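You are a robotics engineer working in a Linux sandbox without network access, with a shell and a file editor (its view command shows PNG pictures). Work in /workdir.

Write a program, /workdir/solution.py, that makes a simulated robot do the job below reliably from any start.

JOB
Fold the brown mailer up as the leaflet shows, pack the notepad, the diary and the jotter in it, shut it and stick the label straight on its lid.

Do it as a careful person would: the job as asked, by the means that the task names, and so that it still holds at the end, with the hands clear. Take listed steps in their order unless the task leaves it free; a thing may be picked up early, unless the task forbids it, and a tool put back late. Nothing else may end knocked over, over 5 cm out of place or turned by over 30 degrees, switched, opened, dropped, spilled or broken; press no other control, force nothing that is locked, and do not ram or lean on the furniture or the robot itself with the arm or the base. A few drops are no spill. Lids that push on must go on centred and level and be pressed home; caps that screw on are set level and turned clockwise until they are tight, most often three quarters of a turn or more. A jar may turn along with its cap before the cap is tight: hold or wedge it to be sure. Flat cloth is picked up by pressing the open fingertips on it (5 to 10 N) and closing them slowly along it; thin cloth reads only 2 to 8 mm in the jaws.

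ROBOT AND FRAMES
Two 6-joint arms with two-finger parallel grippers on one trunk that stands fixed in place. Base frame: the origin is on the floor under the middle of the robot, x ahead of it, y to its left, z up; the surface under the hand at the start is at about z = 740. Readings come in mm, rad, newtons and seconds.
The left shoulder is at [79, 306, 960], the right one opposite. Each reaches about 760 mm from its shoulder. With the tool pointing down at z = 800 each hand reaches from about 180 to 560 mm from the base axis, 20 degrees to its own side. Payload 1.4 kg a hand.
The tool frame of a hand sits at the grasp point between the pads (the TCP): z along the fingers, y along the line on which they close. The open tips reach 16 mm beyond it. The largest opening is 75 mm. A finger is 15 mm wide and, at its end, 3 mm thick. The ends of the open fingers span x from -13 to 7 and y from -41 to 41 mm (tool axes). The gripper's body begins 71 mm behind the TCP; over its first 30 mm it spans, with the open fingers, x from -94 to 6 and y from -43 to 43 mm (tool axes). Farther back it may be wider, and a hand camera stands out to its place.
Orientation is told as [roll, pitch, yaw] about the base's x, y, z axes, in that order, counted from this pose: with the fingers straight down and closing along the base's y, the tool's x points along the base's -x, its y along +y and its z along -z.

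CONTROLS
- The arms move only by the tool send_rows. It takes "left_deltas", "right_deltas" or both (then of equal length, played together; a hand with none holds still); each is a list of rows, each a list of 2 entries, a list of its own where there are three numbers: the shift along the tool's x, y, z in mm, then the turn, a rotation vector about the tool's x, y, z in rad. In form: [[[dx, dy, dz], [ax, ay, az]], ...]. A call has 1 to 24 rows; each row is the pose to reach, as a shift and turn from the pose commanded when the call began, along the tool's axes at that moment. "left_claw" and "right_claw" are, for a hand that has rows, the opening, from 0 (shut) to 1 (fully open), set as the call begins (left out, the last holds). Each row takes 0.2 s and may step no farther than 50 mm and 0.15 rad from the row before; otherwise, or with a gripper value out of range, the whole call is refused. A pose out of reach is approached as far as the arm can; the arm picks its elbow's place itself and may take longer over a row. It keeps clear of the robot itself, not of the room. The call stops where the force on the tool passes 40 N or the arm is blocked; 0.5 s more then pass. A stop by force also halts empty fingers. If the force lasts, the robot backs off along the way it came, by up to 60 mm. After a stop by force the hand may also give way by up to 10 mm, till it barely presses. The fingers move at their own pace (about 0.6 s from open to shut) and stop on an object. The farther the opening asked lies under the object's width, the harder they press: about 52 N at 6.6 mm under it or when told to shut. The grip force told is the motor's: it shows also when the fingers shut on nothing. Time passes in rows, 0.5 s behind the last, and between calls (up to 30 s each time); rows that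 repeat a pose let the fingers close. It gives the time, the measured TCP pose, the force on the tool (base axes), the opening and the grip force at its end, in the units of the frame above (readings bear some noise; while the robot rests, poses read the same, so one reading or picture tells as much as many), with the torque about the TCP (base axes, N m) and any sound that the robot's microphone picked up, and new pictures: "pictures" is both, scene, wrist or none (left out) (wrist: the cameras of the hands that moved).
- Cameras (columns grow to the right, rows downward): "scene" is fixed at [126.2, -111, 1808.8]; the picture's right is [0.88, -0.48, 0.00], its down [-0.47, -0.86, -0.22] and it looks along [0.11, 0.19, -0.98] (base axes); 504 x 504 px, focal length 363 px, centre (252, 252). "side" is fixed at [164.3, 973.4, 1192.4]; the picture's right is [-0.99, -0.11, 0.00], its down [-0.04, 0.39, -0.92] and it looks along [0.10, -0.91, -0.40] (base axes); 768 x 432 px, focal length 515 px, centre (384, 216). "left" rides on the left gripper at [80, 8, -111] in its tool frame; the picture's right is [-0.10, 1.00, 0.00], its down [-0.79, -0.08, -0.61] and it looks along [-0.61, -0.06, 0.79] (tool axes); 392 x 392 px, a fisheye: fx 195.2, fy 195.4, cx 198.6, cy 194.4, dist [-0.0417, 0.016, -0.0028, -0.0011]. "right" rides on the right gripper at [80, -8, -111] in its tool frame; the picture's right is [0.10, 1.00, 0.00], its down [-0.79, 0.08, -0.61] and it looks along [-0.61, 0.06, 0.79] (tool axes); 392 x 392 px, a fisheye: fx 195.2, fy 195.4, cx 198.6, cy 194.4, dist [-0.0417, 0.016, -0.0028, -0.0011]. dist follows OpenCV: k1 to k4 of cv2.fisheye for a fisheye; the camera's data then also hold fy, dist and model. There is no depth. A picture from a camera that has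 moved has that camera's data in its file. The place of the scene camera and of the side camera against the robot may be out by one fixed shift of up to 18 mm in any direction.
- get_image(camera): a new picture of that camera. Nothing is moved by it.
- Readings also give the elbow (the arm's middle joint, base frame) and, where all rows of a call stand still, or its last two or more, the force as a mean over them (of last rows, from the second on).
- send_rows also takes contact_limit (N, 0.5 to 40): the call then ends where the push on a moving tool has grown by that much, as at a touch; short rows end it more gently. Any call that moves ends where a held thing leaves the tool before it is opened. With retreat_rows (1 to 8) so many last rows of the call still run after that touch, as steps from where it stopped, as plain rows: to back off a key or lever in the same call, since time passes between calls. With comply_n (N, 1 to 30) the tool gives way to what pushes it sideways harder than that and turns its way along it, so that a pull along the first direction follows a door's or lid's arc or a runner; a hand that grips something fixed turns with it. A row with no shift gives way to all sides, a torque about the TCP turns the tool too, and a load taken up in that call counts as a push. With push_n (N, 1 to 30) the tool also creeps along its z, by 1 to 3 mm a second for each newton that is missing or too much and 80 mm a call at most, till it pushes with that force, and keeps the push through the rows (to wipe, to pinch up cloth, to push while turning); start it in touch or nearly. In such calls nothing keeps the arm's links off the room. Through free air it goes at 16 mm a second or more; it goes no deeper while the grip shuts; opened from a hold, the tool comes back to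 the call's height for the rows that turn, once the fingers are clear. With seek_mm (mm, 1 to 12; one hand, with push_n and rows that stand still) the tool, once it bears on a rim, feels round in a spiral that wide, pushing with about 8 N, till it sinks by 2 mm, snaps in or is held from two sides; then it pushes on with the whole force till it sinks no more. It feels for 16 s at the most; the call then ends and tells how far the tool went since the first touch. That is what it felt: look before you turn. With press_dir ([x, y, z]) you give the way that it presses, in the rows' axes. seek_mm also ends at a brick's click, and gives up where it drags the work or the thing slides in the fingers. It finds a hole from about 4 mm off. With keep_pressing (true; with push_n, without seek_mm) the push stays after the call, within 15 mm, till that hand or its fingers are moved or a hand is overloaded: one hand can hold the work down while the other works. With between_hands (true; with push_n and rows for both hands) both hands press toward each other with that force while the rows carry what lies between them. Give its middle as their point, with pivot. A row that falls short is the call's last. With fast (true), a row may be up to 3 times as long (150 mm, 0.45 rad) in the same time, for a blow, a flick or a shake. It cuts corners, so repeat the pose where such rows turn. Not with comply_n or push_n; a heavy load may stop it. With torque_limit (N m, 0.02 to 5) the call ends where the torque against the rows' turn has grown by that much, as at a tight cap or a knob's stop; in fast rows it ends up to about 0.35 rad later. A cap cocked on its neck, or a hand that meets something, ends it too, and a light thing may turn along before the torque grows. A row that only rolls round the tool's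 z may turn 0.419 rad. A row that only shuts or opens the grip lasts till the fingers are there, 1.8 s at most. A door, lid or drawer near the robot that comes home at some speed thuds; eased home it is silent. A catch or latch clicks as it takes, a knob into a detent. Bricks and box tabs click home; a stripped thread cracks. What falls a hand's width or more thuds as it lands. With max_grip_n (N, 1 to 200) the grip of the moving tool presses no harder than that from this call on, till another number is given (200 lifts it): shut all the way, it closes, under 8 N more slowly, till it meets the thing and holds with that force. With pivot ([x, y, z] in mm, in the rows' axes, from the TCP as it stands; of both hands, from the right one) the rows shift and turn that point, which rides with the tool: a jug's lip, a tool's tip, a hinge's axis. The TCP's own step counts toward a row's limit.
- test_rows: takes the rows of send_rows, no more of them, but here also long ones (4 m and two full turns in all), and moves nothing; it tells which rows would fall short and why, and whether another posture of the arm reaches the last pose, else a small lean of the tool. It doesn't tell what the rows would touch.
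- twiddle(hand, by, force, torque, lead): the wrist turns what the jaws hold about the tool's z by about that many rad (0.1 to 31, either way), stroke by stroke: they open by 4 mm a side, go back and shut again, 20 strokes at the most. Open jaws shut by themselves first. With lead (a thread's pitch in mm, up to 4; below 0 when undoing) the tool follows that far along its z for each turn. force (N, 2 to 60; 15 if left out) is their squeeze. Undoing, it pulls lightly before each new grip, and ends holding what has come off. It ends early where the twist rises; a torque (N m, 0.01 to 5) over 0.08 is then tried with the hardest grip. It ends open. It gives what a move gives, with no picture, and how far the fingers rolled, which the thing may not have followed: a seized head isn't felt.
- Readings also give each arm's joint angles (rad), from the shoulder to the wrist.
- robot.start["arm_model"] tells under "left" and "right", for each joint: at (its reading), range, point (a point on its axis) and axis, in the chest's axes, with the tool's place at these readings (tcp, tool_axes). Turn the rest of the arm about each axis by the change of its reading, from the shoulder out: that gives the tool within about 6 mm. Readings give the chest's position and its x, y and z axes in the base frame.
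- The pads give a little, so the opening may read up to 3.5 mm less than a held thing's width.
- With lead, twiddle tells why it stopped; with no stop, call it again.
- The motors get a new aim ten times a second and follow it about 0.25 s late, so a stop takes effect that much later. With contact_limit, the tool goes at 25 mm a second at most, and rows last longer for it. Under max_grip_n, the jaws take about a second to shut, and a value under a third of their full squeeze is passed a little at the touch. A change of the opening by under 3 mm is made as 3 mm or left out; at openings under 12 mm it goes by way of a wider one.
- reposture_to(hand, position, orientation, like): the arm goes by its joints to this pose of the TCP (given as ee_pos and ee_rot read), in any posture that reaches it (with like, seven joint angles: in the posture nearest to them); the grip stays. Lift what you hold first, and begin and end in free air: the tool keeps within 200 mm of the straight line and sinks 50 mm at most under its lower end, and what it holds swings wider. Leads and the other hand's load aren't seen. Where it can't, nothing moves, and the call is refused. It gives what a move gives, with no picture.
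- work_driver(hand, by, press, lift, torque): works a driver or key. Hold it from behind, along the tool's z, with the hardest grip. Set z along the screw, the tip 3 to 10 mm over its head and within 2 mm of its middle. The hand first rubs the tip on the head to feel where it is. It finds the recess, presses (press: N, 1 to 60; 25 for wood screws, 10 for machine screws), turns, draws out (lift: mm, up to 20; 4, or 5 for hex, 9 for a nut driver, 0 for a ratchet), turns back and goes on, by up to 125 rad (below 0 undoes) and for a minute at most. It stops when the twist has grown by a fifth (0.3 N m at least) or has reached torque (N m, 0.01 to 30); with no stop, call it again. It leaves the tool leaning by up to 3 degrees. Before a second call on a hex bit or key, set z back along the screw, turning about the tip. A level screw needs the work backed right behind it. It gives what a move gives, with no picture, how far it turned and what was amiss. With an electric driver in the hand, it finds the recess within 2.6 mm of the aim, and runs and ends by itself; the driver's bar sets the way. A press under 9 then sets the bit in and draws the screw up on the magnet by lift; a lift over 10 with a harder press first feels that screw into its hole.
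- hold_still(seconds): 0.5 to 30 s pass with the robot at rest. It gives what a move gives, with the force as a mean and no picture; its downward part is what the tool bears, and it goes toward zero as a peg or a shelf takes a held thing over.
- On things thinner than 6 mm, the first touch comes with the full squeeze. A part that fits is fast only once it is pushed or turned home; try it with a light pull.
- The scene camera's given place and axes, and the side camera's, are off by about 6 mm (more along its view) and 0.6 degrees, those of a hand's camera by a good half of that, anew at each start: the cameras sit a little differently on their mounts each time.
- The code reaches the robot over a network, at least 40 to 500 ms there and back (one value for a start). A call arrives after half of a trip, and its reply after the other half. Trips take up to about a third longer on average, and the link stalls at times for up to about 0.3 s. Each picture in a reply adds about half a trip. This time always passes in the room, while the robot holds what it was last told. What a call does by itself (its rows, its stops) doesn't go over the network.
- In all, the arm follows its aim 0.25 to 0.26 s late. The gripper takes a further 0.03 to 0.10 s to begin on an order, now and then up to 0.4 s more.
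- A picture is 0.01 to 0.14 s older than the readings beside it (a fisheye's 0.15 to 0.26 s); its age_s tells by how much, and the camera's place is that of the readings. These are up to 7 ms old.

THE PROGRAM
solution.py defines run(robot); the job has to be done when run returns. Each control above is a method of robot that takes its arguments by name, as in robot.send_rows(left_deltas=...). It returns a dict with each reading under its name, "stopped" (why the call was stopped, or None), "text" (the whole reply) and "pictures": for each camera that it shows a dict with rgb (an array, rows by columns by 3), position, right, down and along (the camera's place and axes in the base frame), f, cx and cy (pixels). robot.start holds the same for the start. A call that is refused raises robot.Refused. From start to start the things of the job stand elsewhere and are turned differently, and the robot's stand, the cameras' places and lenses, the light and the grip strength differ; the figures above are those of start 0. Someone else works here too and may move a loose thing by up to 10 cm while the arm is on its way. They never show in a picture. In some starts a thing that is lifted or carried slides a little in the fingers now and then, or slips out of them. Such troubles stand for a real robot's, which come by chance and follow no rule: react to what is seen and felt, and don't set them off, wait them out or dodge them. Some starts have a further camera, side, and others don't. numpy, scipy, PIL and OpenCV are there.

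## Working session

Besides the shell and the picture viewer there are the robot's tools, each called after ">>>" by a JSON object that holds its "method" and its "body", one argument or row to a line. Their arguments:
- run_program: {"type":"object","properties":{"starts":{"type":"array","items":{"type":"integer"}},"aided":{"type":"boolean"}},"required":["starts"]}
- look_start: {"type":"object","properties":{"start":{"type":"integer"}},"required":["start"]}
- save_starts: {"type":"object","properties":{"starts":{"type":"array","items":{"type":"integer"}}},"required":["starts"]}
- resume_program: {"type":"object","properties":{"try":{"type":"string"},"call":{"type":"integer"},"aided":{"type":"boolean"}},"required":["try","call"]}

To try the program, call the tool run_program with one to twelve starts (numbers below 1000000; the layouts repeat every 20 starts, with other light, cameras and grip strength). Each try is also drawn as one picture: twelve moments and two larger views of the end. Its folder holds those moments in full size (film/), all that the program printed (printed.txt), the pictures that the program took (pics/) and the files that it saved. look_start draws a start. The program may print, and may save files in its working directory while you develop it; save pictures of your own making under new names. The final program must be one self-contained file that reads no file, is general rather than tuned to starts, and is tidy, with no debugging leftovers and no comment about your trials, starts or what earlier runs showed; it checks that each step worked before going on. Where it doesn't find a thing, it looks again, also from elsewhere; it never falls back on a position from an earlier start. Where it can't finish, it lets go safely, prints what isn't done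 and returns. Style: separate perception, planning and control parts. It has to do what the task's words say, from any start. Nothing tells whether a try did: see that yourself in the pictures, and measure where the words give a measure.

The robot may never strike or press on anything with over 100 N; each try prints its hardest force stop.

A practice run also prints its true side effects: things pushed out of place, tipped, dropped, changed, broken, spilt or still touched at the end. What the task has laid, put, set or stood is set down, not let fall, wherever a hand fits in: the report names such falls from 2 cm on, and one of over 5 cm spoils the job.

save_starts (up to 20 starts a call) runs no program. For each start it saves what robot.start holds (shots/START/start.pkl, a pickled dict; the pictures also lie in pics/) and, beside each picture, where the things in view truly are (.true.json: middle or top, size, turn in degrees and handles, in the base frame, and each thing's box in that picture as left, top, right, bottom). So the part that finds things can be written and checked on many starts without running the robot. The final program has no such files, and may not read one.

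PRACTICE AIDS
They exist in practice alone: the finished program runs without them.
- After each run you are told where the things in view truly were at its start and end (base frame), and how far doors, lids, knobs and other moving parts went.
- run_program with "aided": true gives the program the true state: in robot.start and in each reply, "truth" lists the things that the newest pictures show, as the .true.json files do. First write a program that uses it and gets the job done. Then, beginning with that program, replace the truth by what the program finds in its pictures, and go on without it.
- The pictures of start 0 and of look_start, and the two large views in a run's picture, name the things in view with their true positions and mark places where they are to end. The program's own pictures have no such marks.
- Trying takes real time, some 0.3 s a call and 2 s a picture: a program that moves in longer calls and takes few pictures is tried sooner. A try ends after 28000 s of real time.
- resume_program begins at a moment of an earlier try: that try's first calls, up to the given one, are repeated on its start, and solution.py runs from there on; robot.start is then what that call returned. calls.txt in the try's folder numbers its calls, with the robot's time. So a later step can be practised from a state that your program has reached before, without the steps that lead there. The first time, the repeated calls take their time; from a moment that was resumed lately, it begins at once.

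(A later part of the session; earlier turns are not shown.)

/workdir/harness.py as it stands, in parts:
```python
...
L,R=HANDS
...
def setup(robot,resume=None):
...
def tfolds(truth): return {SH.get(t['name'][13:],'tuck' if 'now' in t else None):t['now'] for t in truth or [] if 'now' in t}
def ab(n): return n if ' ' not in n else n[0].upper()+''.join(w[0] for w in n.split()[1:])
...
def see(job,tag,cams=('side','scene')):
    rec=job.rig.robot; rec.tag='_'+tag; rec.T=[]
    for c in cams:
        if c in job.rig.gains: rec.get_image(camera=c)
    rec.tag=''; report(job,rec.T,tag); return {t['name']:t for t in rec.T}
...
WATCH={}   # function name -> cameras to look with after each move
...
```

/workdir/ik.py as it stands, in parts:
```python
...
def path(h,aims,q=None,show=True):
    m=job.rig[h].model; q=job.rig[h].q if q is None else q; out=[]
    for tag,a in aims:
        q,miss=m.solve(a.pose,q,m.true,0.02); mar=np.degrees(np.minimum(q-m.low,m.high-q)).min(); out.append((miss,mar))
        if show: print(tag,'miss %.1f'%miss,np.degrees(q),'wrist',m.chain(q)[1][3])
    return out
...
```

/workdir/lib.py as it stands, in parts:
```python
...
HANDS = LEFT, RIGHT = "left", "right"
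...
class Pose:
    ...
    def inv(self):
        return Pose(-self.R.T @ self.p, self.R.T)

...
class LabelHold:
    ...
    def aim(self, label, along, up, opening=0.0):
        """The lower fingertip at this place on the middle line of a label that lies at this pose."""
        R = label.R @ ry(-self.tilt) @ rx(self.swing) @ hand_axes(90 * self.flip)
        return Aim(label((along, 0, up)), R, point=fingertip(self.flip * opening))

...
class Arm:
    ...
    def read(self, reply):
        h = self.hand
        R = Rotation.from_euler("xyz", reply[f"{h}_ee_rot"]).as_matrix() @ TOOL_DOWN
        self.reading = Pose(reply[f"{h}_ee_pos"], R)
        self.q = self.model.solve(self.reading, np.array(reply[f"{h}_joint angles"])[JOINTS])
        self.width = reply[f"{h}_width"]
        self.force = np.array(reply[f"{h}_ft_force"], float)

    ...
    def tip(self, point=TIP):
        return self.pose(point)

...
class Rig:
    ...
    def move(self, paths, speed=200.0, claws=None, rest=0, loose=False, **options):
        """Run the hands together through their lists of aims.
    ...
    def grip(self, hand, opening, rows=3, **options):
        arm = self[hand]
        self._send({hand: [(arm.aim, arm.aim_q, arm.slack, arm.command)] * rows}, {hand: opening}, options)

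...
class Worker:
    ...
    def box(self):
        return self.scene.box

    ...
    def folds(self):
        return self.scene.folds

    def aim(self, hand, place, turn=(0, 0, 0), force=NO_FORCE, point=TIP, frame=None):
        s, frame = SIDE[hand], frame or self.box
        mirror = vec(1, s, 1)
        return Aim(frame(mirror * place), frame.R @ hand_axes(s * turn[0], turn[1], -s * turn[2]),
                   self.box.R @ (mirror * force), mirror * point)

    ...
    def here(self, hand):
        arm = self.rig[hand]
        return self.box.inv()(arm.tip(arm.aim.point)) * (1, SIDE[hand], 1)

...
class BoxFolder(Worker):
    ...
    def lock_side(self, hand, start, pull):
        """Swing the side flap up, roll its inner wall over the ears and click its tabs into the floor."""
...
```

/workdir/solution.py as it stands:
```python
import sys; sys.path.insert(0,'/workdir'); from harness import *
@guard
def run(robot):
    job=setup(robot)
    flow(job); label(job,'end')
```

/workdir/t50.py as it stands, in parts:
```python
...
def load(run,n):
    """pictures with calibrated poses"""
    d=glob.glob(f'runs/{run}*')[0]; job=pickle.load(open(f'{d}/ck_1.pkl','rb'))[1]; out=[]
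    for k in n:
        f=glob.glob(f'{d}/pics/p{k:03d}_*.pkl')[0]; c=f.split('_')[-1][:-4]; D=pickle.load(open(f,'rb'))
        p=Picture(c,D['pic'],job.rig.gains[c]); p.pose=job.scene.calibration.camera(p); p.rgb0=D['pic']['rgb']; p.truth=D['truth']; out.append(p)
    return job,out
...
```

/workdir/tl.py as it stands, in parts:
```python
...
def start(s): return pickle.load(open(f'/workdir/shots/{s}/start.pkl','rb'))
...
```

```bash
cd /workdir && for s in 34 39 50 33 35; do echo "### $s"; awk '/^== 5/,/^== 7/' runs/138_start$s/log.txt | sed -E 's/ +$//; s/  +/ /g' | cut -c1-190 | head -24; done
```

```text
### 34
== 5 fold_ears @162
 [168] loc fold_ears (406,136,-3) front=70 Lfe=86 THINKS Rfe=-40
 [174] loc fold_ears (406,136,-3) back=31 Lbe=89 THINKS Rfe=-40
 [181] loc hold_front_wall (406,136,-3) front=90 THINKS Rfe=-40 m0.30
 [186] loc hold_front_wall (406,136,-3) THINKS Rfe=-39
 [192] loc fold_ears (406,136,-3) Rfe=86
 [198] loc fold_ears (405,136,-3) Rbe=90
== 6 fold_right_wall @198
 [208] loc fold_right_wall (404,146,-2) back=35
 [219] loc fold_right_wall (405,146,-2) front=83 Ro=38 ERR(-3,-1,0) THINKS front=89
 [227] loc fold_right_wall (403,146,-1) back=91 Lw=3 ERR(-3,-2,0) THINKS Lw=14
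 [232] loc fold_right_wall (403,146,-1) THINKS Lw=13
Trying again: the right wall does not click into the floor.
 [294] loc start_over (345,110,3) tilt24 roll-16 back=80 Lw=17 Rfe=89 Ri=102 Ro=89 Rt=54 ERR(27,37,3) THINKS back=68 Ri=-3 Ro=82 Rt=-3 tilt=0 m0.15
 [302] loc fold_right_wall (330,196,22) roll17 Lw=10 Ri=120 Rt=59 ERR(4,-10,-2) THINKS Ri=-3 Ro=83 Rt=-3 m0.24
 [310] loc fold_right_wall (330,196,21) roll14 Lbe=79 Lw=-6 Ri=116 ERR(2,-7,-2) THINKS Lbe=91 Lw=14 Ri=-3 Ro=81 Rt=-3 m0.25
 [318] loc fold_right_wall (328,196,22) roll11 Lbe=66 Lw=-9 ERR(-2,-6,-1) THINKS Lbe=91 Lw=14 Ri=-3 Ro=80 Rt=-3 m0.31
 [326] loc fold_right_wall (326,195,24) roll14 back=88 Lw=-2 ERR(3,-6,-2) THINKS Lbe=91 Lw=14 Ri=-3 Ro=79 Rt=-3 m0.27
 [327] lift_off/fold_right_wall: stopped in row 10 (right hand): the held thing left the tool; the commanded pose is now the measured one
 BLOCKED stopped in row 10 (right hand): the held thing left the tool; the comm lift_off/fold_right_wall
Trying again: stopped in row 10 (right hand): the held thing left the tool; the commanded pose is now the measured one.
 [330] back_off/start_over: left hand out of reach, approached as far as the arm can: row 3 (row 3: joint 6 at its end (1 is at the shoulder); short by 13.0 mm and 0.0 rad)
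 BLOCKED the left hand falls short back_off/start_over
 [335] loc start_over (304,116,45) tilt-7 back=47 lid=1 Rbe=87 Rfe=86 Ri=66 Rt=38 ERR(-4,5,-2) THINKS back=54 Lbe=91 Lw=13 Ri=-3 Rt=8 tilt=0 m0.23
### 39
== 5 fold_ears @151
 [157] loc fold_ears (395,85,3) front=82 Lfe=87 m0.28
 [163] loc fold_ears (394,84,3) back=32 Lbe=90
 [170] loc hold_front_wall (394,84,3) front=90 m0.24
 [175] loc hold_front_wall (394,84,3)
 [181] loc fold_ears (394,84,3) Rfe=90
 [187] loc fold_ears (394,84,3) Rbe=90
== 6 fold_right_wall @187
 [197] loc fold_right_wall (388,96,5) back=35 Rt=9 THINKS Rt=0
 [208] loc fold_right_wall (388,95,5) Ro=35 THINKS Rt=0
 [216] loc fold_right_wall (383,97,7) back=85 Lw=2 lid=3 THINKS Lw=14 Rt=0 m0.28
 [221] loc fold_right_wall (380,98,6) THINKS Lw=14 Rt=0
Trying again: the right wall does not click into the floor.
 [283] loc start_over (326,69,11) tilt23 roll-15 Lw=13 lid=2 Ri=104 Ro=89 Rt=49 ERR(20,37,1) THINKS Ri=-2 Ro=83 Rt=-6 tilt=0 m0.15
 [291] loc fold_right_wall (303,149,28) roll10 Lw=1 Ri=120 Rt=55 ERR(-1,-13,-0) THINKS Lw=14 Ri=-2 Ro=83 Rt=-6 m0.26
 [296] take_lid/fold_right_wall: left hand out of reach, approached as far as the arm can: row 8 (row 8: the arm would meet the robot's body; short by 7.0 mm and 0.035 rad)
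 BLOCKED the left hand falls short take_lid/fold_right_wall
 [297] fold_right_wall: right hand out of reach, approached as far as the arm can: row 1 (row 1: the arm would meet the robot's body; short by 10.0 mm and 0.017 rad)
 BLOCKED the right hand falls short fold_right_wall
Trying again: the right hand falls short.
 [302] back_off/start_over: right hand out of reach, approached as far as the arm can: row 1 (row 1: the arm would meet the robot's body; short by 17.0 mm and 0.017 rad)
 BLOCKED the right hand falls short back_off/start_over
 [305] loc start_over (304,148,27) roll10 ERR(-2,-6,-1) THINKS Lw=14 Ri=0 Rt=8 m0.20
 [309] press/hold: right hand out of reach, approached as far as the arm can: row 5 (row 5: the arm would meet the robot's body; short by 5.0 mm and 0.017 rad)
### 50
== 5 fold_ears @159
 [165] loc fold_ears (390,5,4) front=82 Lfe=87 ERR(-3,1,-0)
 [171] loc fold_ears (389,4,4) back=32 Lbe=90
 [178] loc hold_front_wall (388,4,5) front=90 m0.29
 [183] loc hold_front_wall (389,4,5)
 [189] loc fold_ears (389,4,5) Rfe=89
 [195] loc fold_ears (388,4,5) Rbe=89
== 6 fold_right_wall @195
 [205] loc fold_right_wall (386,12,6) back=40
 [216] loc fold_right_wall (387,11,6) Ro=38
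 [224] loc fold_right_wall (381,12,8) back=84 Lw=2 lid=4 ERR(-3,-0,-0) THINKS Lw=14
 [229] loc fold_right_wall (376,14,6) THINKS Lw=13
 [235] click_home/lock_side: right hand out of reach, approached as far as the arm can: row 8 (row 8: the arm would meet the robot's body; short by 9.0 mm and 0.035 rad)
 BLOCKED the right hand falls short click_home/lock_side
Trying again: the right hand falls short.
 [240] back_off/start_over: right hand out of reach, approached as far as the arm can: row 1 (row 1: the arm can't take that pose from this posture; short by 0.0 mm and 0.052 rad)
 BLOCKED the right hand falls short back_off/start_over
 [243] loc start_over (375,9,7) Lw=8 Ri=111 Ro=90 Rt=51 THINKS Ri=0
 [251] loc fold_right_wall (362,66,13) roll21 Ri=120 Rt=60 ERR(1,-27,-3) THINKS Ri=0 m0.21
 [259] loc fold_right_wall (375,63,10) roll14 Lw=40 ERR(-7,1,7) THINKS Lw=7 Ri=0 m0.04
 [267] loc fold_right_wall (350,63,21) roll15 Lfe=68 ERR(3,-6,-2) THINKS Lfe=87 Ri=0 m0.17
 [275] loc fold_right_wall (354,74,15) roll14 Lbe=92 Lw=34 ERR(1,-6,-2) THINKS Lfe=87 Lw=8 Ri=0 m0.18
Trying again: the lid is not caught.
 [284] loc start_over (324,119,11) tilt-12 roll20 back=70 Lbe=95 Lo=3 Ri=72 Rt=30 ERR(2,-26,-0) THINKS back=81 Lfe=87 Lw=8 Ri=-0 Rt=56 tilt=0 m0.16
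### 33
== 5 fold_ears @145
 [151] loc fold_ears (394,71,3) front=82 Lfe=86
 [157] loc fold_ears (394,71,3) back=32 Lbe=88
 [164] loc hold_front_wall (394,71,3) front=89 m0.31
 [169] loc hold_front_wall (394,71,3)
 [175] loc fold_ears (394,71,3) Rfe=90
 [181] loc fold_ears (393,71,3) Rbe=90
== 6 fold_right_wall @181
 [191] loc fold_right_wall (390,79,4) back=38
 [202] loc fold_right_wall (390,79,4) Ro=38
 [210] loc fold_right_wall (386,80,6) back=87 Lw=2 THINKS back=80 Lw=11 lid=12
 [215] loc fold_right_wall (384,81,5) THINKS back=77 Lw=12 lid=15
 [222] click_home/lock_side: heard: click, click
 [229] loc fold_right_wall (384,80,4) Ri=97 Ro=90 Rt=83
== 7 fold_left_wall @229
### 35
== 5 fold_ears @135
 [141] loc fold_ears (393,56,3) front=82 Lfe=88
 [147] loc fold_ears (392,56,3) back=32 Lbe=91
 [154] loc hold_front_wall (392,56,3) front=90
 [159] loc hold_front_wall (392,56,3)
 [165] loc fold_ears (392,56,3) Rfe=89
 [171] loc fold_ears (391,56,3) Rbe=91 THINKS Lbe=85
== 6 fold_right_wall @171
 [181] loc fold_right_wall (388,65,4)
 [192] loc fold_right_wall (388,65,4) Ro=38 THINKS Lbe=84
 [200] loc fold_right_wall (383,67,7) back=86 Lw=2 THINKS Lbe=84 Lw=14
 [205] loc fold_right_wall (380,68,5) THINKS Lw=14
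 [212] click_home/lock_side: heard: click, click
 [219] loc fold_right_wall (381,68,4) lid=-1 Ri=100 Ro=90 Rt=80
== 7 fold_left_wall @219
```

```bash
cd /workdir && cat lk.py; sed -n '226,296p' runs/138_start34/calls.txt | cut -c1-200 | head -80; python3 lk.py 138 2>&1 | head -60
```

```text
import pickle,sys,glob
sys.path.insert(0,'/workdir')
from harness import *
for run in sorted(glob.glob(f'runs/{sys.argv[1]}_*')):
    J={}
    for f in glob.glob(run+'/ck/*.pkl'):
        n=int(f.split('/')[-1][:-4])
        if 190<n<300: J[n]=pickle.load(open(f,'rb'))[1]
    ns=sorted(J)
    for h in ('right','left'):
        n0=next((n for n in ns if f'{h} outer' in J[n].scene.locked),None)
        if n0 is None: continue
        o=[]
        for n in [m for m in ns if n0-9<m<=n0]:
            job=J[n]; a=job.rig[h]; t=job.scene.box.inv()(a.tip())
            if a.width<30 and t[2]<40: o.append(f'v{abs(t[1]):.0f} z{t[2]:.0f} w{a.width:.0f} F{a.force[2]:.0f} c{job.rig.clicks}')
        print(run[-2:],h[0],' | '.join(o))
226 365.8 s get_image
227 365.9 s get_image
228 369.2 s send_rows
229 371.2 s send_rows
230 371.3 s get_image
231 371.4 s get_image
232 371.6 s get_image
233 372.7 s send_rows
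234 374.4 s send_rows
235 375.6 s send_rows
236 378.8 s send_rows
237 380.6 s send_rows
238 383.2 s send_rows
239 384.5 s send_rows
240 385.9 s send_rows
241 387.3 s send_rows
242 388.7 s send_rows
243 390.1 s send_rows
244 391.9 s send_rows
245 393.5 s send_rows
246 394.6 s send_rows
247 396.5 s send_rows
248 398.9 s send_rows
249 400.2 s send_rows
250 401.6 s send_rows
251 403.0 s send_rows
252 404.4 s send_rows
253 405.8 s send_rows
254 407.6 s send_rows
255 409.2 s send_rows
256 410.4 s send_rows
257 412.2 s send_rows
258 414.6 s send_rows
259 415.9 s send_rows
260 417.3 s send_rows
261 418.7 s send_rows
262 420.1 s send_rows
263 421.4 s send_rows
264 423.3 s send_rows
265 424.9 s send_rows
266 426.0 s send_rows
267 427.9 s send_rows
268 430.3 s send_rows
269 431.6 s send_rows
270 433.0 s send_rows
271 434.4 s send_rows
272 435.8 s send_rows
273 437.2 s send_rows
274 439.0 s send_rows
275 440.6 s send_rows
276 441.8 s send_rows
277 443.6 s send_rows
278 446.0 s send_rows
279 447.3 s send_rows
280 448.7 s send_rows
281 450.1 s send_rows
282 451.5 s send_rows
283 452.8 s send_rows
284 454.6 s send_rows
285 456.2 s send_rows
286 457.4 s send_rows
287 459.6 s send_rows
288 461.0 s send_rows
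289 462.7 s send_rows
290 463.5 s send_rows
291 465.5 s send_rows
292 465.6 s get_image
293 465.7 s get_image
294 465.8 s get_image
295 469.0 s send_rows
296 470.9 s send_rows
32 r v106 z19 w8 F4 c0 | v107 z13 w8 F21 c0 | v107 z12 w9 F19 c2 | v105 z15 w9 F8 c2
32 l v107 z20 w9 F3 c2 | v106 z14 w9 F19 c2 | v106 z14 w9 F17 c2 | v107 z11 w9 F15 c4 | v106 z14 w9 F5 c4
33 r v104 z21 w8 F2 c0 | v108 z17 w8 F25 c0 | v108 z5 w9 F18 c2 | v105 z8 w9 F3 c2
33 l v107 z20 w8 F3 c2 | v111 z16 w8 F22 c2 | v111 z14 w9 F19 c4 | v108 z17 w9 F6 c4
35 r v104 z23 w8 F3 c0 | v108 z19 w8 F21 c0 | v108 z17 w9 F20 c2 | v104 z19 w9 F6 c2
35 l v107 z22 w8 F4 c2 | v111 z18 w8 F21 c2 | v111 z16 w9 F19 c4 | v108 z19 w9 F6 c4
36 r v107 z20 w8 F5 c0 | v108 z14 w8 F21 c0 | v108 z13 w9 F20 c2 | v107 z17 w9 F11 c2
36 l v107 z19 w8 F3 c2 | v110 z14 w8 F24 c2 | v110 z12 w9 F21 c4 | v107 z16 w9 F8 c4
37 r v107 z20 w8 F3 c0 | v110 z15 w8 F18 c0 | v109 z14 w9 F18 c2 | v108 z17 w9 F8 c2
38 r v103 z23 w9 F4 c0 | v106 z19 w9 F21 c0 | v106 z18 w9 F19 c2 | v104 z21 w9 F5 c2
38 l v107 z21 w9 F5 c2 | v109 z16 w8 F18 c2 | v109 z16 w9 F18 c2 | v109 z13 w9 F16 c4 | v106 z17 w9 F2 c4
43 r v106 z21 w8 F2 c0 | v108 z16 w8 F20 c0 | v108 z15 w9 F19 c2 | v105 z19 w9 F8 c2
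43 l v107 z19 w8 F3 c2 | v110 z14 w8 F25 c2 | v110 z13 w9 F21 c4 | v108 z16 w9 F12 c4
```

```bash
cd /workdir && cat > /tmp/ck.py <<'EOF'
import pickle,sys,glob
sys.path.insert(0,'/workdir')
from harness import *
run=glob.glob(f'runs/{sys.argv[1]}')[0]
for n in range(int(sys.argv[2]),int(sys.argv[3])):
    try: job=pickle.load(open(f'{run}/ck/{n}.pkl','rb'))[1]
    except FileNotFoundError: continue
    o=[]; B=job.scene.box.inv()
    for h in HANDS:
        a=job.rig[h]; t=B(a.tip(a.aim.point)); e=t-B(a.aim.place); F=job.scene.box.R.T@a.force
        o.append(f"{h[0]} ({t[0]:.0f} {t[1]:.0f} {t[2]:.0f}) e({e[0]:.0f} {e[1]:.0f} {e[2]:.0f}) F({F[0]:.0f} {F[1]:.0f} {F[2]:.0f}) w{a.width:.1f}")
    print(n,' | '.join(o))
EOF
cp /tmp/ck.py ck.py; for a in "138_start34 224 250" "138_start39 220 232" "138_start50 228 240" "138_start33 214 224" "138_start35 204 213" "138_start37 225 260"; do echo "## $a"; python3 ck.py $a | head -22; done
```

```text
## 138_start34 224 250
227 l (57 83 101) e(-6 3 -8) F(2 0 21) w2.1 | r (-15 -52 -1) e(-2 -4 -4) F(-1 -1 13) w0.0
228 l (57 83 101) e(-6 3 -8) F(2 -0 21) w2.1 | r (-12 -48 124) e(1 -0 0) F(1 2 -1) w0.0
232 l (55 82 101) e(-6 3 -8) F(3 0 20) w2.1 | r (-17 -229 94) e(-1 -0 -1) F(-1 -0 2) w0.0
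233 l (55 82 101) e(-6 3 -8) F(3 -1 20) w2.1 | r (-15 -219 62) e(-3 -1 -2) F(-1 -1 1) w0.0
234 l (55 81 101) e(-7 3 -9) F(4 3 22) w2.1 | r (-11 -152 89) e(1 5 6) F(6 1 -3) w0.0
235 l (55 81 101) e(-7 2 -8) F(4 3 20) w2.1 | r (-14 -103 99) e(-2 10 10) F(-1 -3 3) w59.5
236 l (56 82 102) e(-5 3 -8) F(2 1 21) w2.1 | r (-13 -83 18) e(-5 -7 -7) F(-1 -2 3) w59.7
237 l (56 82 102) e(-6 3 -8) F(2 -0 21) w2.1 | r (-12 -105 21) e(-4 0 -1) F(-4 -4 1) w8.5
238 l (56 82 101) e(-6 3 -8) F(1 -1 20) w2.1 | r (-19 -107 16) e(-7 -2 -4) F(-0 -1 21) w8.5
239 l (56 82 101) e(-6 3 -8) F(0 -1 21) w2.1 | r (-18 -107 15) e(-6 -2 -6) F(0 1 20) w9.1
240 l (56 82 101) e(-6 3 -8) F(1 -1 21) w2.1 | r (-18 -106 10) e(-6 -1 -11) F(1 2 17) w9.4
241 l (56 82 102) e(-6 3 -8) F(2 -0 21) w2.1 | r (-21 -106 -0) e(-9 -1 -21) F(1 1 13) w9.4
242 l (56 82 102) e(-6 3 -8) F(3 0 21) w2.1 | r (-21 -106 -0) e(-9 -1 -21) F(3 2 13) w9.4
243 l (56 82 101) e(-6 3 -8) F(1 -0 20) w2.1 | r (-21 -106 -0) e(-9 -1 -21) F(1 1 14) w9.4
244 l (56 82 102) e(-6 3 -8) F(2 -0 21) w2.1 | r (-19 -105 2) e(-7 -1 -19) F(1 -0 1) w9.4
245 l (56 81 102) e(-6 3 -8) F(2 -0 21) w2.1 | r (-16 -104 4) e(-4 1 -17) F(2 2 -6) w9.4
246 l (56 81 102) e(-6 3 -8) F(2 -1 20) w2.1 | r (-10 -98 14) e(-2 4 -8) F(-1 -1 -2) w30.4
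247 l (55 82 101) e(-6 3 -8) F(3 0 20) w2.1 | r (-10 -105 14) e(-2 -0 -8) F(3 6 1) w8.3
248 l (55 82 101) e(-6 3 -8) F(3 -1 21) w2.1 | r (-16 -108 9) e(-6 -3 -6) F(1 4 24) w8.3
249 l (55 82 101) e(-6 3 -8) F(3 0 21) w2.1 | r (-17 -109 4) e(-7 -3 -10) F(0 0 21) w9.1
## 138_start39 220 232
221 l (65 83 103) e(-5 7 -7) F(2 0 23) w2.1 | r (-5 -228 95) e(-1 1 -0) F(-3 -0 2) w0.0
222 l (65 83 103) e(-5 7 -7) F(2 -0 22) w2.1 | r (-14 -216 64) e(-2 2 -0) F(3 -2 -0) w0.0
223 l (66 82 102) e(-5 7 -7) F(2 1 23) w2.1 | r (-11 -151 88) e(1 5 5) F(6 -1 -1) w0.0
224 l (67 83 102) e(-4 7 -7) F(2 2 22) w2.1 | r (-13 -103 96) e(-1 10 7) F(1 -1 -1) w59.6
225 l (67 83 102) e(-4 7 -8) F(1 -1 23) w2.1 | r (-12 -82 20) e(-4 -6 -5) F(0 2 4) w59.8
226 l (66 83 102) e(-5 7 -7) F(3 1 24) w2.1 | r (-11 -107 22) e(-3 -2 -0) F(-1 -0 3) w8.4
227 l (65 82 102) e(-5 7 -7) F(2 -0 23) w2.1 | r (-17 -108 17) e(-6 -2 -5) F(1 0 19) w8.4
228 l (65 82 102) e(-5 7 -7) F(3 -1 23) w2.1 | r (-17 -109 16) e(-6 -2 -5) F(1 1 19) w8.8
229 l (65 82 102) e(-5 7 -7) F(2 -0 22) w2.1 | r (-17 -108 16) e(-6 -2 -5) F(1 0 18) w9.0
230 l (65 83 102) e(-5 7 -7) F(0 -2 22) w2.1 | r (-17 -108 16) e(-6 -2 -6) F(0 1 17) w9.0
231 l (65 82 102) e(-5 7 -7) F(0 -1 22) w2.1 | r (-19 -108 6) e(-8 -2 -15) F(3 3 12) w9.2
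## 138_start50 228 240
229 l (64 81 101) e(-6 5 -8) F(2 0 21) w2.0 | r (-5 -230 95) e(-1 0 -0) F(-3 2 1) w0.0
230 l (64 80 101) e(-6 5 -8) F(2 -0 21) w2.0 | r (-12 -218 62) e(-0 0 -2) F(1 -1 1) w0.0
231 l (65 80 102) e(-5 4 -8) F(4 1 20) w2.0 | r (-12 -153 88) e(0 3 5) F(3 -2 -1) w0.0
232 l (65 80 102) e(-5 4 -8) F(1 2 21) w2.0 | r (-14 -105 95) e(-2 8 6) F(6 -1 -1) w60.5
233 l (64 80 102) e(-6 4 -8) F(3 0 18) w2.0 | r (-20 -85 17) e(-12 -9 -8) F(1 2 3) w60.5
234 l (64 80 101) e(-6 4 -8) F(2 0 19) w2.0 | r (-17 -106 17) e(-9 -1 -5) F(-1 -0 3) w8.2
235 l (64 80 101) e(-6 4 -8) F(2 -1 19) w2.0 | r (-25 -105 11) e(-9 1 -6) F(3 3 16) w8.2
236 l (68 79 106) e(6 -1 5) F(2 -0 1) w2.0 | r (-26 -105 11) e(-9 1 -6) F(3 3 17) w8.2
237 l (67 79 106) e(5 -1 5) F(0 -2 1) w25.0 | r (-26 -105 11) e(-9 1 -6) F(1 3 18) w8.2
238 l (64 124 129) e(-0 1 -1) F(-1 -1 -2) w25.0 | r (-26 -105 11) e(-10 1 -6) F(3 2 17) w8.2
239 l (64 124 129) e(-0 1 -1) F(-1 -2 -2) w25.0 | r (-19 -103 17) e(7 2 5) F(3 1 5) w8.2
## 138_start33 214 224
215 l (63 81 104) e(-6 4 -6) F(2 -1 23) w2.1 | r (-7 -229 95) e(-2 -0 -0) F(2 -0 2) w0.0
216 l (63 81 104) e(-6 4 -6) F(2 -1 22) w2.1 | r (-14 -218 62) e(-2 0 -2) F(1 -0 2) w0.0
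217 l (63 81 104) e(-6 4 -6) F(2 0 22) w2.1 | r (-12 -152 90) e(-0 5 7) F(6 -1 -1) w0.0
218 l (63 80 104) e(-6 3 -6) F(2 2 24) w2.1 | r (-15 -104 98) e(-3 9 9) F(4 -0 0) w60.1
219 l (63 81 104) e(-6 3 -6) F(4 0 24) w2.1 | r (-13 -80 20) e(-5 -4 -5) F(-2 -1 3) w60.3
220 l (63 81 104) e(-6 3 -6) F(3 -0 22) w2.1 | r (-13 -104 21) e(-5 1 -1) F(-2 -1 2) w8.5
221 l (63 80 104) e(-6 3 -6) F(4 0 22) w2.1 | r (-18 -108 17) e(-5 -4 -4) F(-0 0 25) w8.5
222 l (62 81 104) e(-7 3 -6) F(1 -1 23) w2.1 | r (-19 -108 5) e(-7 -5 -16) F(2 1 18) w9.2
223 l (62 81 104) e(-7 3 -6) F(1 -1 23) w2.1 | r (-16 -105 8) e(-3 -1 -13) F(1 1 3) w9.2
## 138_start35 204 213
205 l (62 79 103) e(-7 5 -7) F(2 -1 23) w2.1 | r (-7 -232 95) e(-1 -1 0) F(1 1 2) w0.0
206 l (62 79 103) e(-7 5 -7) F(2 -1 22) w2.1 | r (-13 -220 64) e(-1 -2 -0) F(1 -1 2) w0.0
207 l (62 78 103) e(-7 4 -7) F(4 3 23) w2.1 | r (-12 -153 88) e(0 4 5) F(4 -1 -2) w0.0
208 l (62 78 103) e(-7 4 -7) F(1 2 22) w2.1 | r (-16 -105 96) e(-4 8 7) F(3 -1 -0) w59.8
209 l (62 78 103) e(-7 5 -7) F(1 -2 22) w2.1 | r (-13 -79 22) e(-5 -3 -3) F(0 1 4) w60.1
210 l (62 78 103) e(-7 4 -7) F(2 -2 22) w2.1 | r (-11 -104 23) e(-3 1 1) F(-3 -1 3) w8.5
211 l (62 78 103) e(-7 4 -7) F(2 -0 22) w2.1 | r (-17 -108 19) e(-5 -4 -3) F(2 1 21) w8.5
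212 l (61 78 102) e(-8 5 -7) F(2 -0 23) w2.1 | r (-16 -108 17) e(-5 -3 -5) F(0 -1 20) w9.4
## 138_start37 225 260
225 l (-58 38 32) e(-0 1 -2) F(-3 -1 8) w2.4 | r (25 -58 93) e(1 -1 -2) F(-1 -1 -3) w0.0
229 l (-58 37 32) e(-0 1 -2) F(-2 0 9) w2.4 | r (-41 -202 129) e(-1 -1 -1) F(5 2 -1) w0.0
230 l (-58 37 32) e(-0 1 -2) F(-3 -1 7) w2.4 | r (-97 -119 101) e(-0 -1 -1) F(-2 -1 0) w0.0
231 l (-58 37 32) e(-0 1 -2) F(-3 -1 8) w2.4 | r (-45 -71 30) e(-3 -1 -2) F(6 2 -1) w0.0
235 l (-58 37 32) e(-0 1 -2) F(-2 -0 9) w2.4 | r (-26 -156 102) e(-1 0 -1) F(0 2 -1) w0.0
236 l (-58 37 32) e(-0 1 -2) F(-2 -1 6) w2.4 | r (134 -182 57) e(0 -2 0) F(-8 -2 2) w0.0
237 l (-58 37 32) e(-1 1 -2) F(-2 -1 8) w2.4 | r (88 -72 20) e(4 -6 -2) F(-5 -6 2) w0.0
241 l (-59 38 32) e(-0 1 -2) F(-2 -0 7) w2.4 | r (66 -155 114) e(-1 -1 -2) F(-1 1 -2) w0.0
242 l (-58 37 33) e(1 -1 1) F(1 0 4) w2.4 | r (66 -155 114) e(-1 -1 -2) F(-0 0 -3) w0.0
243 l (-60 38 108) e(-1 0 1) F(-1 -2 -4) w2.4 | r (-31 -241 47) e(-1 -1 -1) F(1 1 4) w0.0
244 l (-63 46 105) e(-4 8 -2) F(-0 2 -2) w2.4 | r (-27 -213 35) e(3 -17 -11) F(-4 -6 1) w0.0
245 l (-62 45 32) e(-3 7 2) F(-2 4 8) w2.5 | r (-24 -202 43) e(4 -6 -4) F(-3 -3 0) w0.0
246 l (-64 47 31) e(-5 9 -1) F(-1 4 21) w2.4 | r (-24 -202 43) e(4 -6 -4) F(-0 -3 -1) w0.0
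247 l (-64 46 31) e(-5 8 -1) F(-1 5 20) w2.4 | r (-19 -108 104) e(-4 8 4) F(-0 -1 -2) w0.0
251 l (-59 36 30) e(-5 9 -1) F(-2 3 21) w2.4 | r (-21 -231 170) e(-0 -0 0) F(3 0 -2) w0.0
252 l (-59 36 30) e(-5 9 -1) F(-2 2 20) w2.4 | r (-14 -50 89) e(-0 -0 -1) F(-3 -5 1) w0.0
253 l (-59 36 30) e(-5 9 -1) F(-2 2 20) w2.4 | r (-16 -51 10) e(-2 -1 -2) F(0 -1 2) w0.0
254 l (-58 36 30) e(-5 9 -1) F(-3 2 21) w2.4 | r (-14 -49 5) e(0 1 5) F(-1 -1 4) w0.0
255 l (-58 36 30) e(-5 9 -1) F(-2 3 20) w2.4 | r (-16 -51 0) e(-2 -3 -4) F(2 1 11) w0.0
256 l (-57 34 32) e(-3 7 1) F(-1 5 6) w2.4 | r (-16 -52 0) e(-2 -3 -4) F(0 -1 12) w0.0
257 l (-57 35 33) e(-3 8 1) F(1 0 0) w30.4 | r (-16 -52 0) e(-3 -3 -4) F(0 0 12) w0.0
258 l (-54 66 76) e(-0 -1 -0) F(-0 -1 -2) w30.4 | r (-16 -52 0) e(-3 -3 -4) F(1 -0 12) w0.0
```

```bash
cd /workdir && cat > solution.py <<'EOF'
import sys; sys.path.insert(0,'/workdir')
from harness import *
@guard
def run(robot):
    job=setup(robot,('138_start34',232))
    w=job(BoxFolder); rig=job.rig
    WATCH['lock_side']=('scene','side','right')
    rig.move({RIGHT: w.aim(RIGHT, (-12, 218, 64), (0, 10, 42))})
    def once(hand):
        rig.move({hand: w.aim(hand, (-8, 105, 22), (0,30,0))}, claws={hand: 0}, rest=5, max_grip_n=200)
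        rig.move({hand: w.aim(hand, w.here(hand), (0,30,0), (0, 0, -25))}, claws={hand: 0})
        for squeeze in (14, 10, 8, 6, 4):
            if rig.clicks < 2: rig.grip(hand, 0, 4, max_grip_n=squeeze)
        see(job,'end',('scene','side','right','left'))
    w.click_home=once
    w.lock_side(RIGHT, w.folds["right outer"], 5)
EOF
cat full.py; ls runs/138_start34/pics | head -5; ls runs/138_start34/pics | grep -c side
```

```text
import sys; sys.path.insert(0,'/workdir'); from harness import *
@guard
def run(robot):
    job=setup(robot)
    flow(job); label(job,'end')
000_left.json
000_left.png
000_right.json
000_right.png
000_scene.json
6
```

>>> {"method": "resume_program", "body": {
  "try": "138_start34",
  "call": 232,
  "aided": true
}}

```text
start 34: the program ran to its end; ended at 394 s after 45 calls; force stops 0; side effects: order box is still touched; order box lid is still touched; order box left dust is still touched; order box right side is still touched; order box right inner is still touched; picture: runs/139_start34/film.png
truly, at the start (base frame, mm): brown mailer middle [360.0, 73.0, 741.0], turned -90.0 degrees; notepad middle [290.0, 380.0, 748.0], turned -83.0 degrees; brown mailer inside top [364.0, 72.0, 743.0], turned -90.0 degrees; diary middle [402.0, 365.0, 748.0], turned 111.0 degrees; jotter middle [539.0, 346.0, 748.0], turned -61.0 degrees; label middle [404.0, -226.0, 815.0], turned -97.0 degrees; brown mailer right front ear middle [273.0, -58.0, 741.0], turned to -0.0 degrees (shut 90.0, open 0.0); brown mailer front wall middle [272.0, 73.0, 741.0], turned to 0.0 degrees (shut 90.0, open 0.0); brown mailer right outer wall middle [360.0, -65.0, 741.0], turned to -0.0 degrees (shut 90.0, open 0.0); brown mailer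 right wall top middle [360.0, -97.0, 741.0], turned to 0.0 degrees (shut 90.0, open 0.0); brown mailer right inner wall middle [359.0, -129.0, 741.0], turned to 0.0 degrees (shut 90.0, open 0.0); brown mailer right back ear middle [446.0, -59.0, 741.0], turned to 0.0 degrees (shut 90.0, open 0.0); brown mailer back wall middle [448.0, 72.0, 741.0], turned to -0.0 degrees (shut 90.0, open 0.0); brown mailer left front ear middle [274.0, 204.0, 741.0], turned to -0.0 degrees (shut 90.0, open 0.0); label feeder middle [442.0, -230.0, 777.0], turned -97.0 degrees; brown mailer left outer wall middle [361.0, 210.0, 741.0], turned to -0.0 degrees (shut 90.0, open 0.0)
truly, at the end (base frame, mm): brown mailer middle [400.0, 145.0, 741.0], turned -92.0 degrees; notepad middle [283.0, 431.0, 748.0], turned -83.0 degrees; brown mailer inside top [404.0, 145.0, 743.0], turned -92.0 degrees; diary middle [405.0, 446.0, 748.0], turned 112.0 degrees; jotter middle [511.0, 444.0, 748.0], turned -60.0 degrees; label middle [404.0, -226.0, 815.0], turned -97.0 degrees; brown mailer right front ear middle [361.0, 41.0, 772.0], turned to 89.6 degrees (shut 90.0, open 0.0); brown mailer right outer wall middle [397.0, 37.0, 771.0], turned to 89.9 degrees (shut 90.0, open 0.0); brown mailer left lid wing middle [461.0, 262.0, 858.0], turned to 3.6 degrees (shut 90.0, open 0.0); brown mailer right inner wall middle [397.0, 43.0, 773.0], turned to 107.8 degrees (shut 90.0, open 0.0); brown mailer right wall top middle [397.0, 40.0, 801.0], turned to 72.4 degrees (shut 90.0, open 0.0); brown mailer right back ear middle [429.0, 39.0, 769.0], turned to 89.6 degrees (shut 90.0, open 0.0); brown mailer left back ear middle [436.0, 250.0, 769.0], turned to 89.0 degrees (shut 90.0, open 0.0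); brown mailer lid middle [459.0, 143.0, 857.0], turned to -2.2 degrees (shut 90.0, open 0.0); brown mailer front wall middle [338.0, 147.0, 770.0], turned to 83.2 degrees (shut 90.0, open 0.0); brown mailer back wall middle [459.0, 143.0, 771.0], turned to 91.3 degrees (shut 90.0, open 0.0)
truly, parts that move: brown mailer right front ear turns from 90 (shut) to 0 (open) degrees: -0 at the start, -25.5 to 167.9 on the way, 89.6 at the end; brown mailer front wall turns from 90 (shut) to 0 (open) degrees: 0 at the start, 0 to 145.7 on the way, 83.2 at the end; brown mailer right outer wall turns from 90 (shut) to 0 (open) degrees: -0 at the start, -0 to 90.3 on the way, 89.9 at the end; brown mailer right wall top turns from 90 (shut) to 0 (open) degrees: 0 at the start, 0 to 72.4 on the way, 72.4 at the end; brown mailer right inner wall turns from 90 (shut) to 0 (open) degrees: 0 at the start, 0 to 111.5 on the way, 107.8 at the end; brown mailer right back ear turns from 90 (shut) to 0 (open) degrees: 0 at the start, 0 to 171.9 on the way, 89.6 at the end; brown mailer back wall turns from 90 (shut) to 0 (open) degrees: -0 at the start, -0 to 92.3 on the way, 91.3 at the end; brown mailer left front ear turns from 90 (shut) to 0 (open) degrees: -0 at the start, -25.5 to 167.2 on the way, 85.8 at the end
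```

```bash
cd /workdir && ./lg 139 60
```

```text
#### 139_start34
resumed at 232 off 0.2
 [234] lock_side l [55 81 101] e[-6 2 -8] F[5 3 20] w2 | r [-11 -153 89] e[1 4 6] F[1 -0 0] w0
 [237] lock_side (403,146,-1) Ro=62 THINKS Lw=13 Ro=38
 [238] lock_side l [55 81 101] e[-6 2 -8] F[2 2 21] w2 | r [-13 -103 99] e[-1 10 10] F[1 -1 2] w60
 [241] lock_side (402,146,-2) Rfe=90 Ri=4 Ro=90 Rt=6 THINKS Lw=13 Ro=38
 [242] lock_side l [56 82 102] e[-5 3 -8] F[2 0 21] w2 | r [-13 -84 19] e[-5 -8 -6] F[1 2 3] w60
 [245] lock_side (402,146,-2) Ri=88 Rt=70 THINKS Lw=13 Ri=0 Ro=38 Rt=0
 [246] once l [56 82 102] e[-5 3 -8] F[1 0 21] w2 | r [-12 -105 21] e[-4 0 -1] F[-3 -2 1] w8
 [249] once (402,146,-2) Ri=112
 [250] once l [56 82 102] e[-5 3 -8] F[2 -0 20] w2 | r [-19 -107 17] e[-7 -2 -5] F[2 3 23] w8
 [253] once (402,146,-2)
 [254] once l [56 82 102] e[-5 3 -8] F[1 -1 20] w2 | r [-18 -106 15] e[-6 -2 -6] F[0 0 21] w9
 [257] once (402,146,-2)
 [258] once l [56 82 102] e[-6 3 -8] F[2 -1 22] w2 | r [-18 -106 4] e[-7 -1 -17] F[2 2 14] w9
 [261] once (402,146,-2) Rt=72
 [262] once l [56 82 102] e[-6 3 -8] F[2 -1 21] w2 | r [-19 -106 2] e[-7 -1 -19] F[2 3 12] w9
 [265] once (402,146,-2)
 [266] once l [56 82 102] e[-6 3 -8] F[2 -1 21] w2 | r [-19 -106 1] e[-7 -1 -20] F[2 3 12] w9
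 [269] once (402,146,-2)
 [270] once l [56 81 102] e[-6 3 -8] F[2 -0 21] w2 | r [-20 -106 0] e[-8 -1 -21] F[3 2 12] w9
 [273] once (402,146,-2)
 [277] end (402,146,-2)
END
```

```bash
cd /workdir && cat >> harness.py <<'EOF'
def allf(job,tag,cams=('scene','side','right','left')):
    see(job,tag,cams); print('     ALL',' '.join(f"{ab(n)}={a:.1f}" for n,a in sorted(tfolds(job.rig.robot.T).items())))
EOF
cat > solution.py <<'EOF'
import sys; sys.path.insert(0,'/workdir')
from harness import *
@guard
def run(robot):
    job=setup(robot,('138_start39',221))
    w=job(BoxFolder); rig=job.rig
    allf(job,'a')
    WATCH['lock_side']=('scene','right')
    rig.move({RIGHT: w.aim(RIGHT, (-12, 218, 64), (0, 10, 42))})
    def once(hand):
        allf(job,'b')
        rig.move({hand: w.aim(hand, (-8, 105, 22), (0,30,0))}, claws={hand: 0}, rest=5, max_grip_n=200)
        allf(job,'c')
        rig.move({hand: w.aim(hand, w.here(hand), (0,30,0), (0, 0, -25))}, claws={hand: 0})
        for squeeze in (14, 10, 8, 6, 4):
            if rig.clicks < 2: rig.grip(hand, 0, 4, max_grip_n=squeeze)
        allf(job,'end')
    w.click_home=once
    w.lock_side(RIGHT, w.folds["right outer"], 5)
EOF
```

```text
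(no output)
```

>>> {"method": "resume_program", "body": {
  "try": "138_start39",
  "call": 221,
  "aided": true
}}

```text
start 39: the program ran to its end; ended at 443 s after 47 calls; force stops 0; side effects: order box lid is still touched; order box left dust is still touched; order box right side is still touched; order box right inner is still touched; picture: runs/140_start39/film.png
truly, at the start (base frame, mm): brown mailer middle [267.0, 75.0, 741.0], turned -116.0 degrees; notepad middle [458.0, 469.0, 748.0], turned 93.0 degrees; brown mailer inside top [270.0, 74.0, 743.0], turned -116.0 degrees; diary middle [322.0, 385.0, 748.0], turned -47.0 degrees; jotter middle [518.0, 335.0, 748.0], turned -90.0 degrees; label middle [333.0, -298.0, 815.0], turned -70.0 degrees; brown mailer back wall middle [346.0, 37.0, 741.0], turned to -0.0 degrees (shut 90.0, open 0.0); brown mailer right back ear middle [287.0, -80.0, 741.0], turned to 0.0 degrees (shut 90.0, open 0.0); brown mailer right outer wall middle [206.0, -48.0, 741.0], turned to 0.0 degrees (shut 90.0, open 0.0); brown mailer right wall top middle [192.0, -77.0, 741.0], turned to 0.0 degrees (shut 90.0, open 0.0); brown mailer front wall middle [188.0, 114.0, 741.0], turned to 0.0 degrees (shut 90.0, open 0.0); brown mailer right front ear middle [131.0, -4.0, 741.0], turned to -0.0 degrees (shut 90.0, open 0.0); brown mailer right inner wall middle [178.0, -106.0, 741.0], turned to 0.0 degrees (shut 90.0, open 0.0); brown mailer right lid wing middle [372.0, -108.0, 741.0], turned to 0.0 degrees (shut 90.0, open 0.0); brown mailer lid middle [423.0, -1.0, 741.0], turned to -0.0 degrees (shut 90.0, open 0.0); brown mailer left inner wall middle [355.0, 257.0, 741.0], turned to 0.0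 degrees (shut 90.0, open 0.0)
truly, at the end (base frame, mm): brown mailer middle [371.0, 104.0, 741.0], turned -84.0 degrees; notepad middle [458.0, 469.0, 748.0], turned 93.0 degrees; brown mailer inside top [375.0, 105.0, 743.0], turned -84.0 degrees; diary middle [322.0, 385.0, 748.0], turned -47.0 degrees; jotter middle [410.0, 608.0, 748.0], turned -90.0 degrees; label middle [333.0, -298.0, 815.0], turned -70.0 degrees; brown mailer right front ear middle [350.0, -4.0, 769.0], turned to 89.7 degrees (shut 90.0, open 0.0); brown mailer right outer wall middle [383.0, -3.0, 771.0], turned to 90.2 degrees (shut 90.0, open 0.0); brown mailer left lid wing middle [425.0, 229.0, 858.0], turned to 3.8 degrees (shut 90.0, open 0.0); brown mailer right inner wall middle [383.0, 3.0, 774.0], turned to 115.1 degrees (shut 90.0, open 0.0); brown mailer right wall top middle [383.0, 0.0, 801.0], turned to 64.7 degrees (shut 90.0, open 0.0); brown mailer left back ear middle [396.0, 213.0, 772.0], turned to 89.7 degrees (shut 90.0, open 0.0); brown mailer lid middle [439.0, 112.0, 856.0], turned to 5.7 degrees (shut 90.0, open 0.0); brown mailer front wall middle [313.0, 98.0, 770.0], turned to 90.3 degrees (shut 90.0, open 0.0); brown mailer tuck flap middle [442.0, 112.0, 939.0], turned to 0.0 degrees (shut 90.0, open 0.0); brown mailer back wall middle [434.0, 111.0, 770.0], turned to 82.5 degrees (shut 90.0, open 0.0)
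truly, parts that move: brown mailer back wall turns from 90 (shut) to 0 (open) degrees: -0 at the start, -0 to 92.3 on the way, 82.5 at the end; brown mailer right back ear turns from 90 (shut) to 0 (open) degrees: 0 at the start, 0 to 172 on the way, 89.2 at the end; brown mailer right outer wall turns from 90 (shut) to 0 (open) degrees: 0 at the start, 0 to 90.3 on the way, 90.2 at the end; brown mailer right wall top turns from 90 (shut) to 0 (open) degrees: 0 at the start, -0.6 to 64.7 on the way, 64.7 at the end; brown mailer front wall turns from 90 (shut) to 0 (open) degrees: 0 at the start, 0 to 162 on the way, 90.3 at the end; brown mailer right front ear turns from 90 (shut) to 0 (open) degrees: -0 at the start, -78.8 to 172 on the way, 89.7 at the end; brown mailer right inner wall turns from 90 (shut) to 0 (open) degrees: 0 at the start, -0.6 to 116.1 on the way, 115.1 at the end; brown mailer right lid wing turns from 90 (shut) to 0 (open) degrees: 0 at the start, 0 to 0.2 on the way, 0.2 at the end
```

```bash
cd /workdir && ./lg 140 60; ls runs/140_start39/pics/*end*
```

```text
#### 140_start39
resumed at 221 off 0.1
 [225] a (380,98,6)
 ALL back=83.2 Lbe=89.8 Lfe=86.9 Lo=0.2 Lw=3.7 lid=5.0 Ri=1.3 Ro=34.7 Rt=9.2 tuck=0.0
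 [227] lock_side l [66 82 102] e[-5 7 -7] F[3 1 22] w2 | r [-12 -151 88] e[0 5 5] F[5 -1 -2] w0
 [229] lock_side (379,98,6) Ro=60 THINKS Lw=14 Ro=40 Rt=0
 [230] lock_side l [66 82 102] e[-4 7 -7] F[1 1 23] w2 | r [-13 -103 96] e[-1 10 7] F[4 0 -2] w60
 [232] lock_side (379,98,6) Ro=88 Rt=14 THINKS Lw=14 Ro=40 Rt=0
 [233] lock_side l [67 83 102] e[-4 7 -8] F[3 1 22] w2 | r [-12 -82 20] e[-4 -6 -5] F[0 1 3] w60
 [235] lock_side (378,98,5) Ri=90 Rt=64 THINKS Lw=14 Ri=0 Ro=40 Rt=0
 [239] b (378,98,5)
 ALL front=90.3 Lbe=89.8 Lw=4.0 lid=7.8 Rbe=89.2 Rfe=89.9 Ri=90.3 Ro=88.5 Rt=64.0 Rw=0.2 tuck=0.0
 [240] once l [66 82 102] e[-5 7 -7] F[3 -1 24] w2 | r [-12 -106 21] e[-4 -1 -1] F[-3 -2 3] w8
 [242] once (378,98,5) Ri=116
 [246] c (378,98,5)
 ALL front=90.3 Lbe=89.8 Lw=3.9 lid=6.1 Rfe=89.8 Ri=115.8 Ro=90.3 Rt=64.0 Rw=0.2 tuck=0.0
 [247] once l [65 82 102] e[-5 7 -7] F[3 -0 22] w2 | r [-19 -108 15] e[-7 -2 -6] F[1 1 20] w8
 [249] once (378,98,5)
 [250] once l [65 82 102] e[-5 7 -7] F[3 -0 23] w2 | r [-18 -108 15] e[-6 -3 -5] F[1 1 19] w9
 [252] once (378,98,5)
 [253] once l [65 82 102] e[-5 7 -7] F[2 -0 23] w2 | r [-18 -108 15] e[-6 -2 -6] F[2 0 19] w9
 [255] once (378,98,5)
 [256] once l [65 82 102] e[-5 7 -7] F[3 -0 23] w2 | r [-18 -108 15] e[-6 -2 -6] F[1 1 18] w9
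 [258] once (378,98,5)
 [259] once l [65 82 102] e[-5 7 -7] F[3 -0 22] w2 | r [-20 -108 4] e[-8 -2 -17] F[3 3 12] w9
 [261] once (378,98,5)
 [262] once l [65 82 102] e[-5 7 -7] F[3 -1 22] w2 | r [-21 -108 3] e[-9 -2 -18] F[2 3 11] w9
 [264] once (378,98,5)
 [268] end (378,98,5)
 ALL back=82.5 front=90.3 Lbe=89.7 Lw=3.8 lid=5.7 Rfe=89.7 Ri=115.1 Ro=90.2 Rt=64.7 tuck=0.0
END
runs/140_start39/pics/p265_end_scene.png
runs/140_start39/pics/p266_end_side.png
runs/140_start39/pics/p267_end_right.png
runs/140_start39/pics/p268_end_left.png
```

```bash
cd /workdir && cat > /tmp/of.py <<'EOF'
import pickle,sys,glob,re
sys.path.insert(0,'/workdir')
from harness import *
for run in sorted(glob.glob('runs/138_*')):
    log=open(run+'/log.txt').read()
    m=re.search(r'== 5 fold_ears @(\d+)',log)
    if not m: continue
    n5=int(m[1]); o=[]
    for n in range(n5-8,n5+1):
        try: job=pickle.load(open(f'{run}/ck/{n}.pkl','rb'))[1]
        except FileNotFoundError: continue
        B=job.scene.box.inv(); a=job.rig['left']; t=B(a.tip()); r=job.rig['right']; tr=B(r.tip())
        if np.linalg.norm(a.aim.force)>5: o.append(f"{n}: l({t[0]:.0f} {t[1]:.0f} {t[2]:.0f}) aim{B(a.aim.place).round()} F{a.force.round()} r({tr[0]:.0f} {tr[1]:.0f} {tr[2]:.0f})")
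    print(run[-2:],job.scene.box.p[:2].round(),'est',round(job.scene.folds['front']),re.findall(r'front=(\d+)',log[:m.start()+200])[-3:],o)
EOF
python3 /tmp/of.py; awk '/^== 4/,/^== 5/' runs/138_start34/log.txt
```

```text
32 [394.   1.] est 80 ['84', '74', '90'] ['173: l(-49 42 14) aim[-22.  24.  30.] F[-11.   1.  14.] r(15 -57 -1)', '174: l(-67 52 -2) aim[-15.  24.  16.] F[-5. -1. 23.] r(17 -59 -1)']
33 [394.  70.] est 90 ['90', '82', '89'] ['139: l(-16 21 30) aim[-22.  24.  30.] F[-11.  -0.  17.] r(23 -59 -0)', '140: l(-15 24 12) aim[-15.  24.  16.] F[-3.  1. 28.] r(25 -60 -1)']
34 [405. 136.] est 81 ['51', '82', '70'] ['156: l(-42 35 16) aim[-22.  24.  30.] F[-11.  -2.  11.] r(22 -55 -0)', '157: l(-57 43 1) aim[-15.  24.  16.] F[-5. -1. 27.] r(24 -56 -1)']
35 [392.  56.] est 92 ['91', '82', '90'] ['129: l(-22 26 29) aim[-22.  24.  30.] F[-8.  1. 16.] r(22 -58 0)', '130: l(-20 28 11) aim[-15.  24.  16.] F[-3.  1. 28.] r(25 -58 1)']
36 [392.   2.] est 91 ['90', '82', '89'] ['154: l(-22 25 29) aim[-22.  24.  30.] F[-8.  0. 16.] r(17 -54 1)', '155: l(-20 22 13) aim[-15.  24.  16.] F[-2.  1. 26.] r(19 -56 0)']
37 [398. 142.] est 91 ['89', '82', '90'] ['199: l(-20 25 30) aim[-22.  24.  30.] F[-8. -1. 14.] r(24 -57 1)', '200: l(-16 25 13) aim[-15.  24.  16.] F[-2.  0. 30.] r(26 -59 0)']
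38 [392.  -1.] est 77 ['77', '70', '90'] ['131: l(-49 40 15) aim[-22.  24.  30.] F[-11.  -3.  10.] r(18 -59 0)', '132: l(-66 49 -1) aim[-15.  24.  16.] F[-6. -2. 25.] r(21 -58 2)']
39 [394.  85.] est 91 ['91', '82', '90'] ['145: l(-17 22 31) aim[-22.  24.  30.] F[-9. -1. 16.] r(23 -55 0)', '146: l(-14 24 14) aim[-15.  24.  16.] F[-4.  2. 29.] r(24 -57 -0)']
41 [391.   5.] est 83 ['84', '73', '90'] ['393: l(-47 42 13) aim[-22.  24.  30.] F[-10.  -0.  14.] r(15 -59 0)', '394: l(-61 51 -1) aim[-15.  24.  16.] F[-5. -1. 25.] r(18 -59 0)']
43 [392.  95.] est 92 ['90', '82', '90'] ['130: l(-18 24 30) aim[-22.  24.  30.] F[-8. -0. 17.] r(23 -56 1)', '131: l(-17 25 12) aim[-15.  24.  16.] F[-3.  1. 31.] r(25 -57 0)']
50 [388.   5.] est 92 ['90', '82', '90'] ['153: l(-24 23 30) aim[-22.  24.  30.] F[-11.   1.  16.] r(15 -55 -2)', '154: l(-23 25 12) aim[-15.  24.  16.] F[-3.  2. 30.] r(17 -56 -2)']
== 4 raise_front_wall @124
  [129] loc raise_front_wall (341,76,5) tilt42    
  [137] loc bend_front_wall (341,75,6) front=98   
  [141] loc bend_front_wall (394,132,4) front=89   
  [148] loc raise_front_wall (393,132,4) front=51   
  [162] loc raise_front_wall (407,136,-3) front=82 Lfe=-10 Rfe=-10  THINKS Lfe=-41 Rfe=-40 
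== 5 fold_ears @162
```

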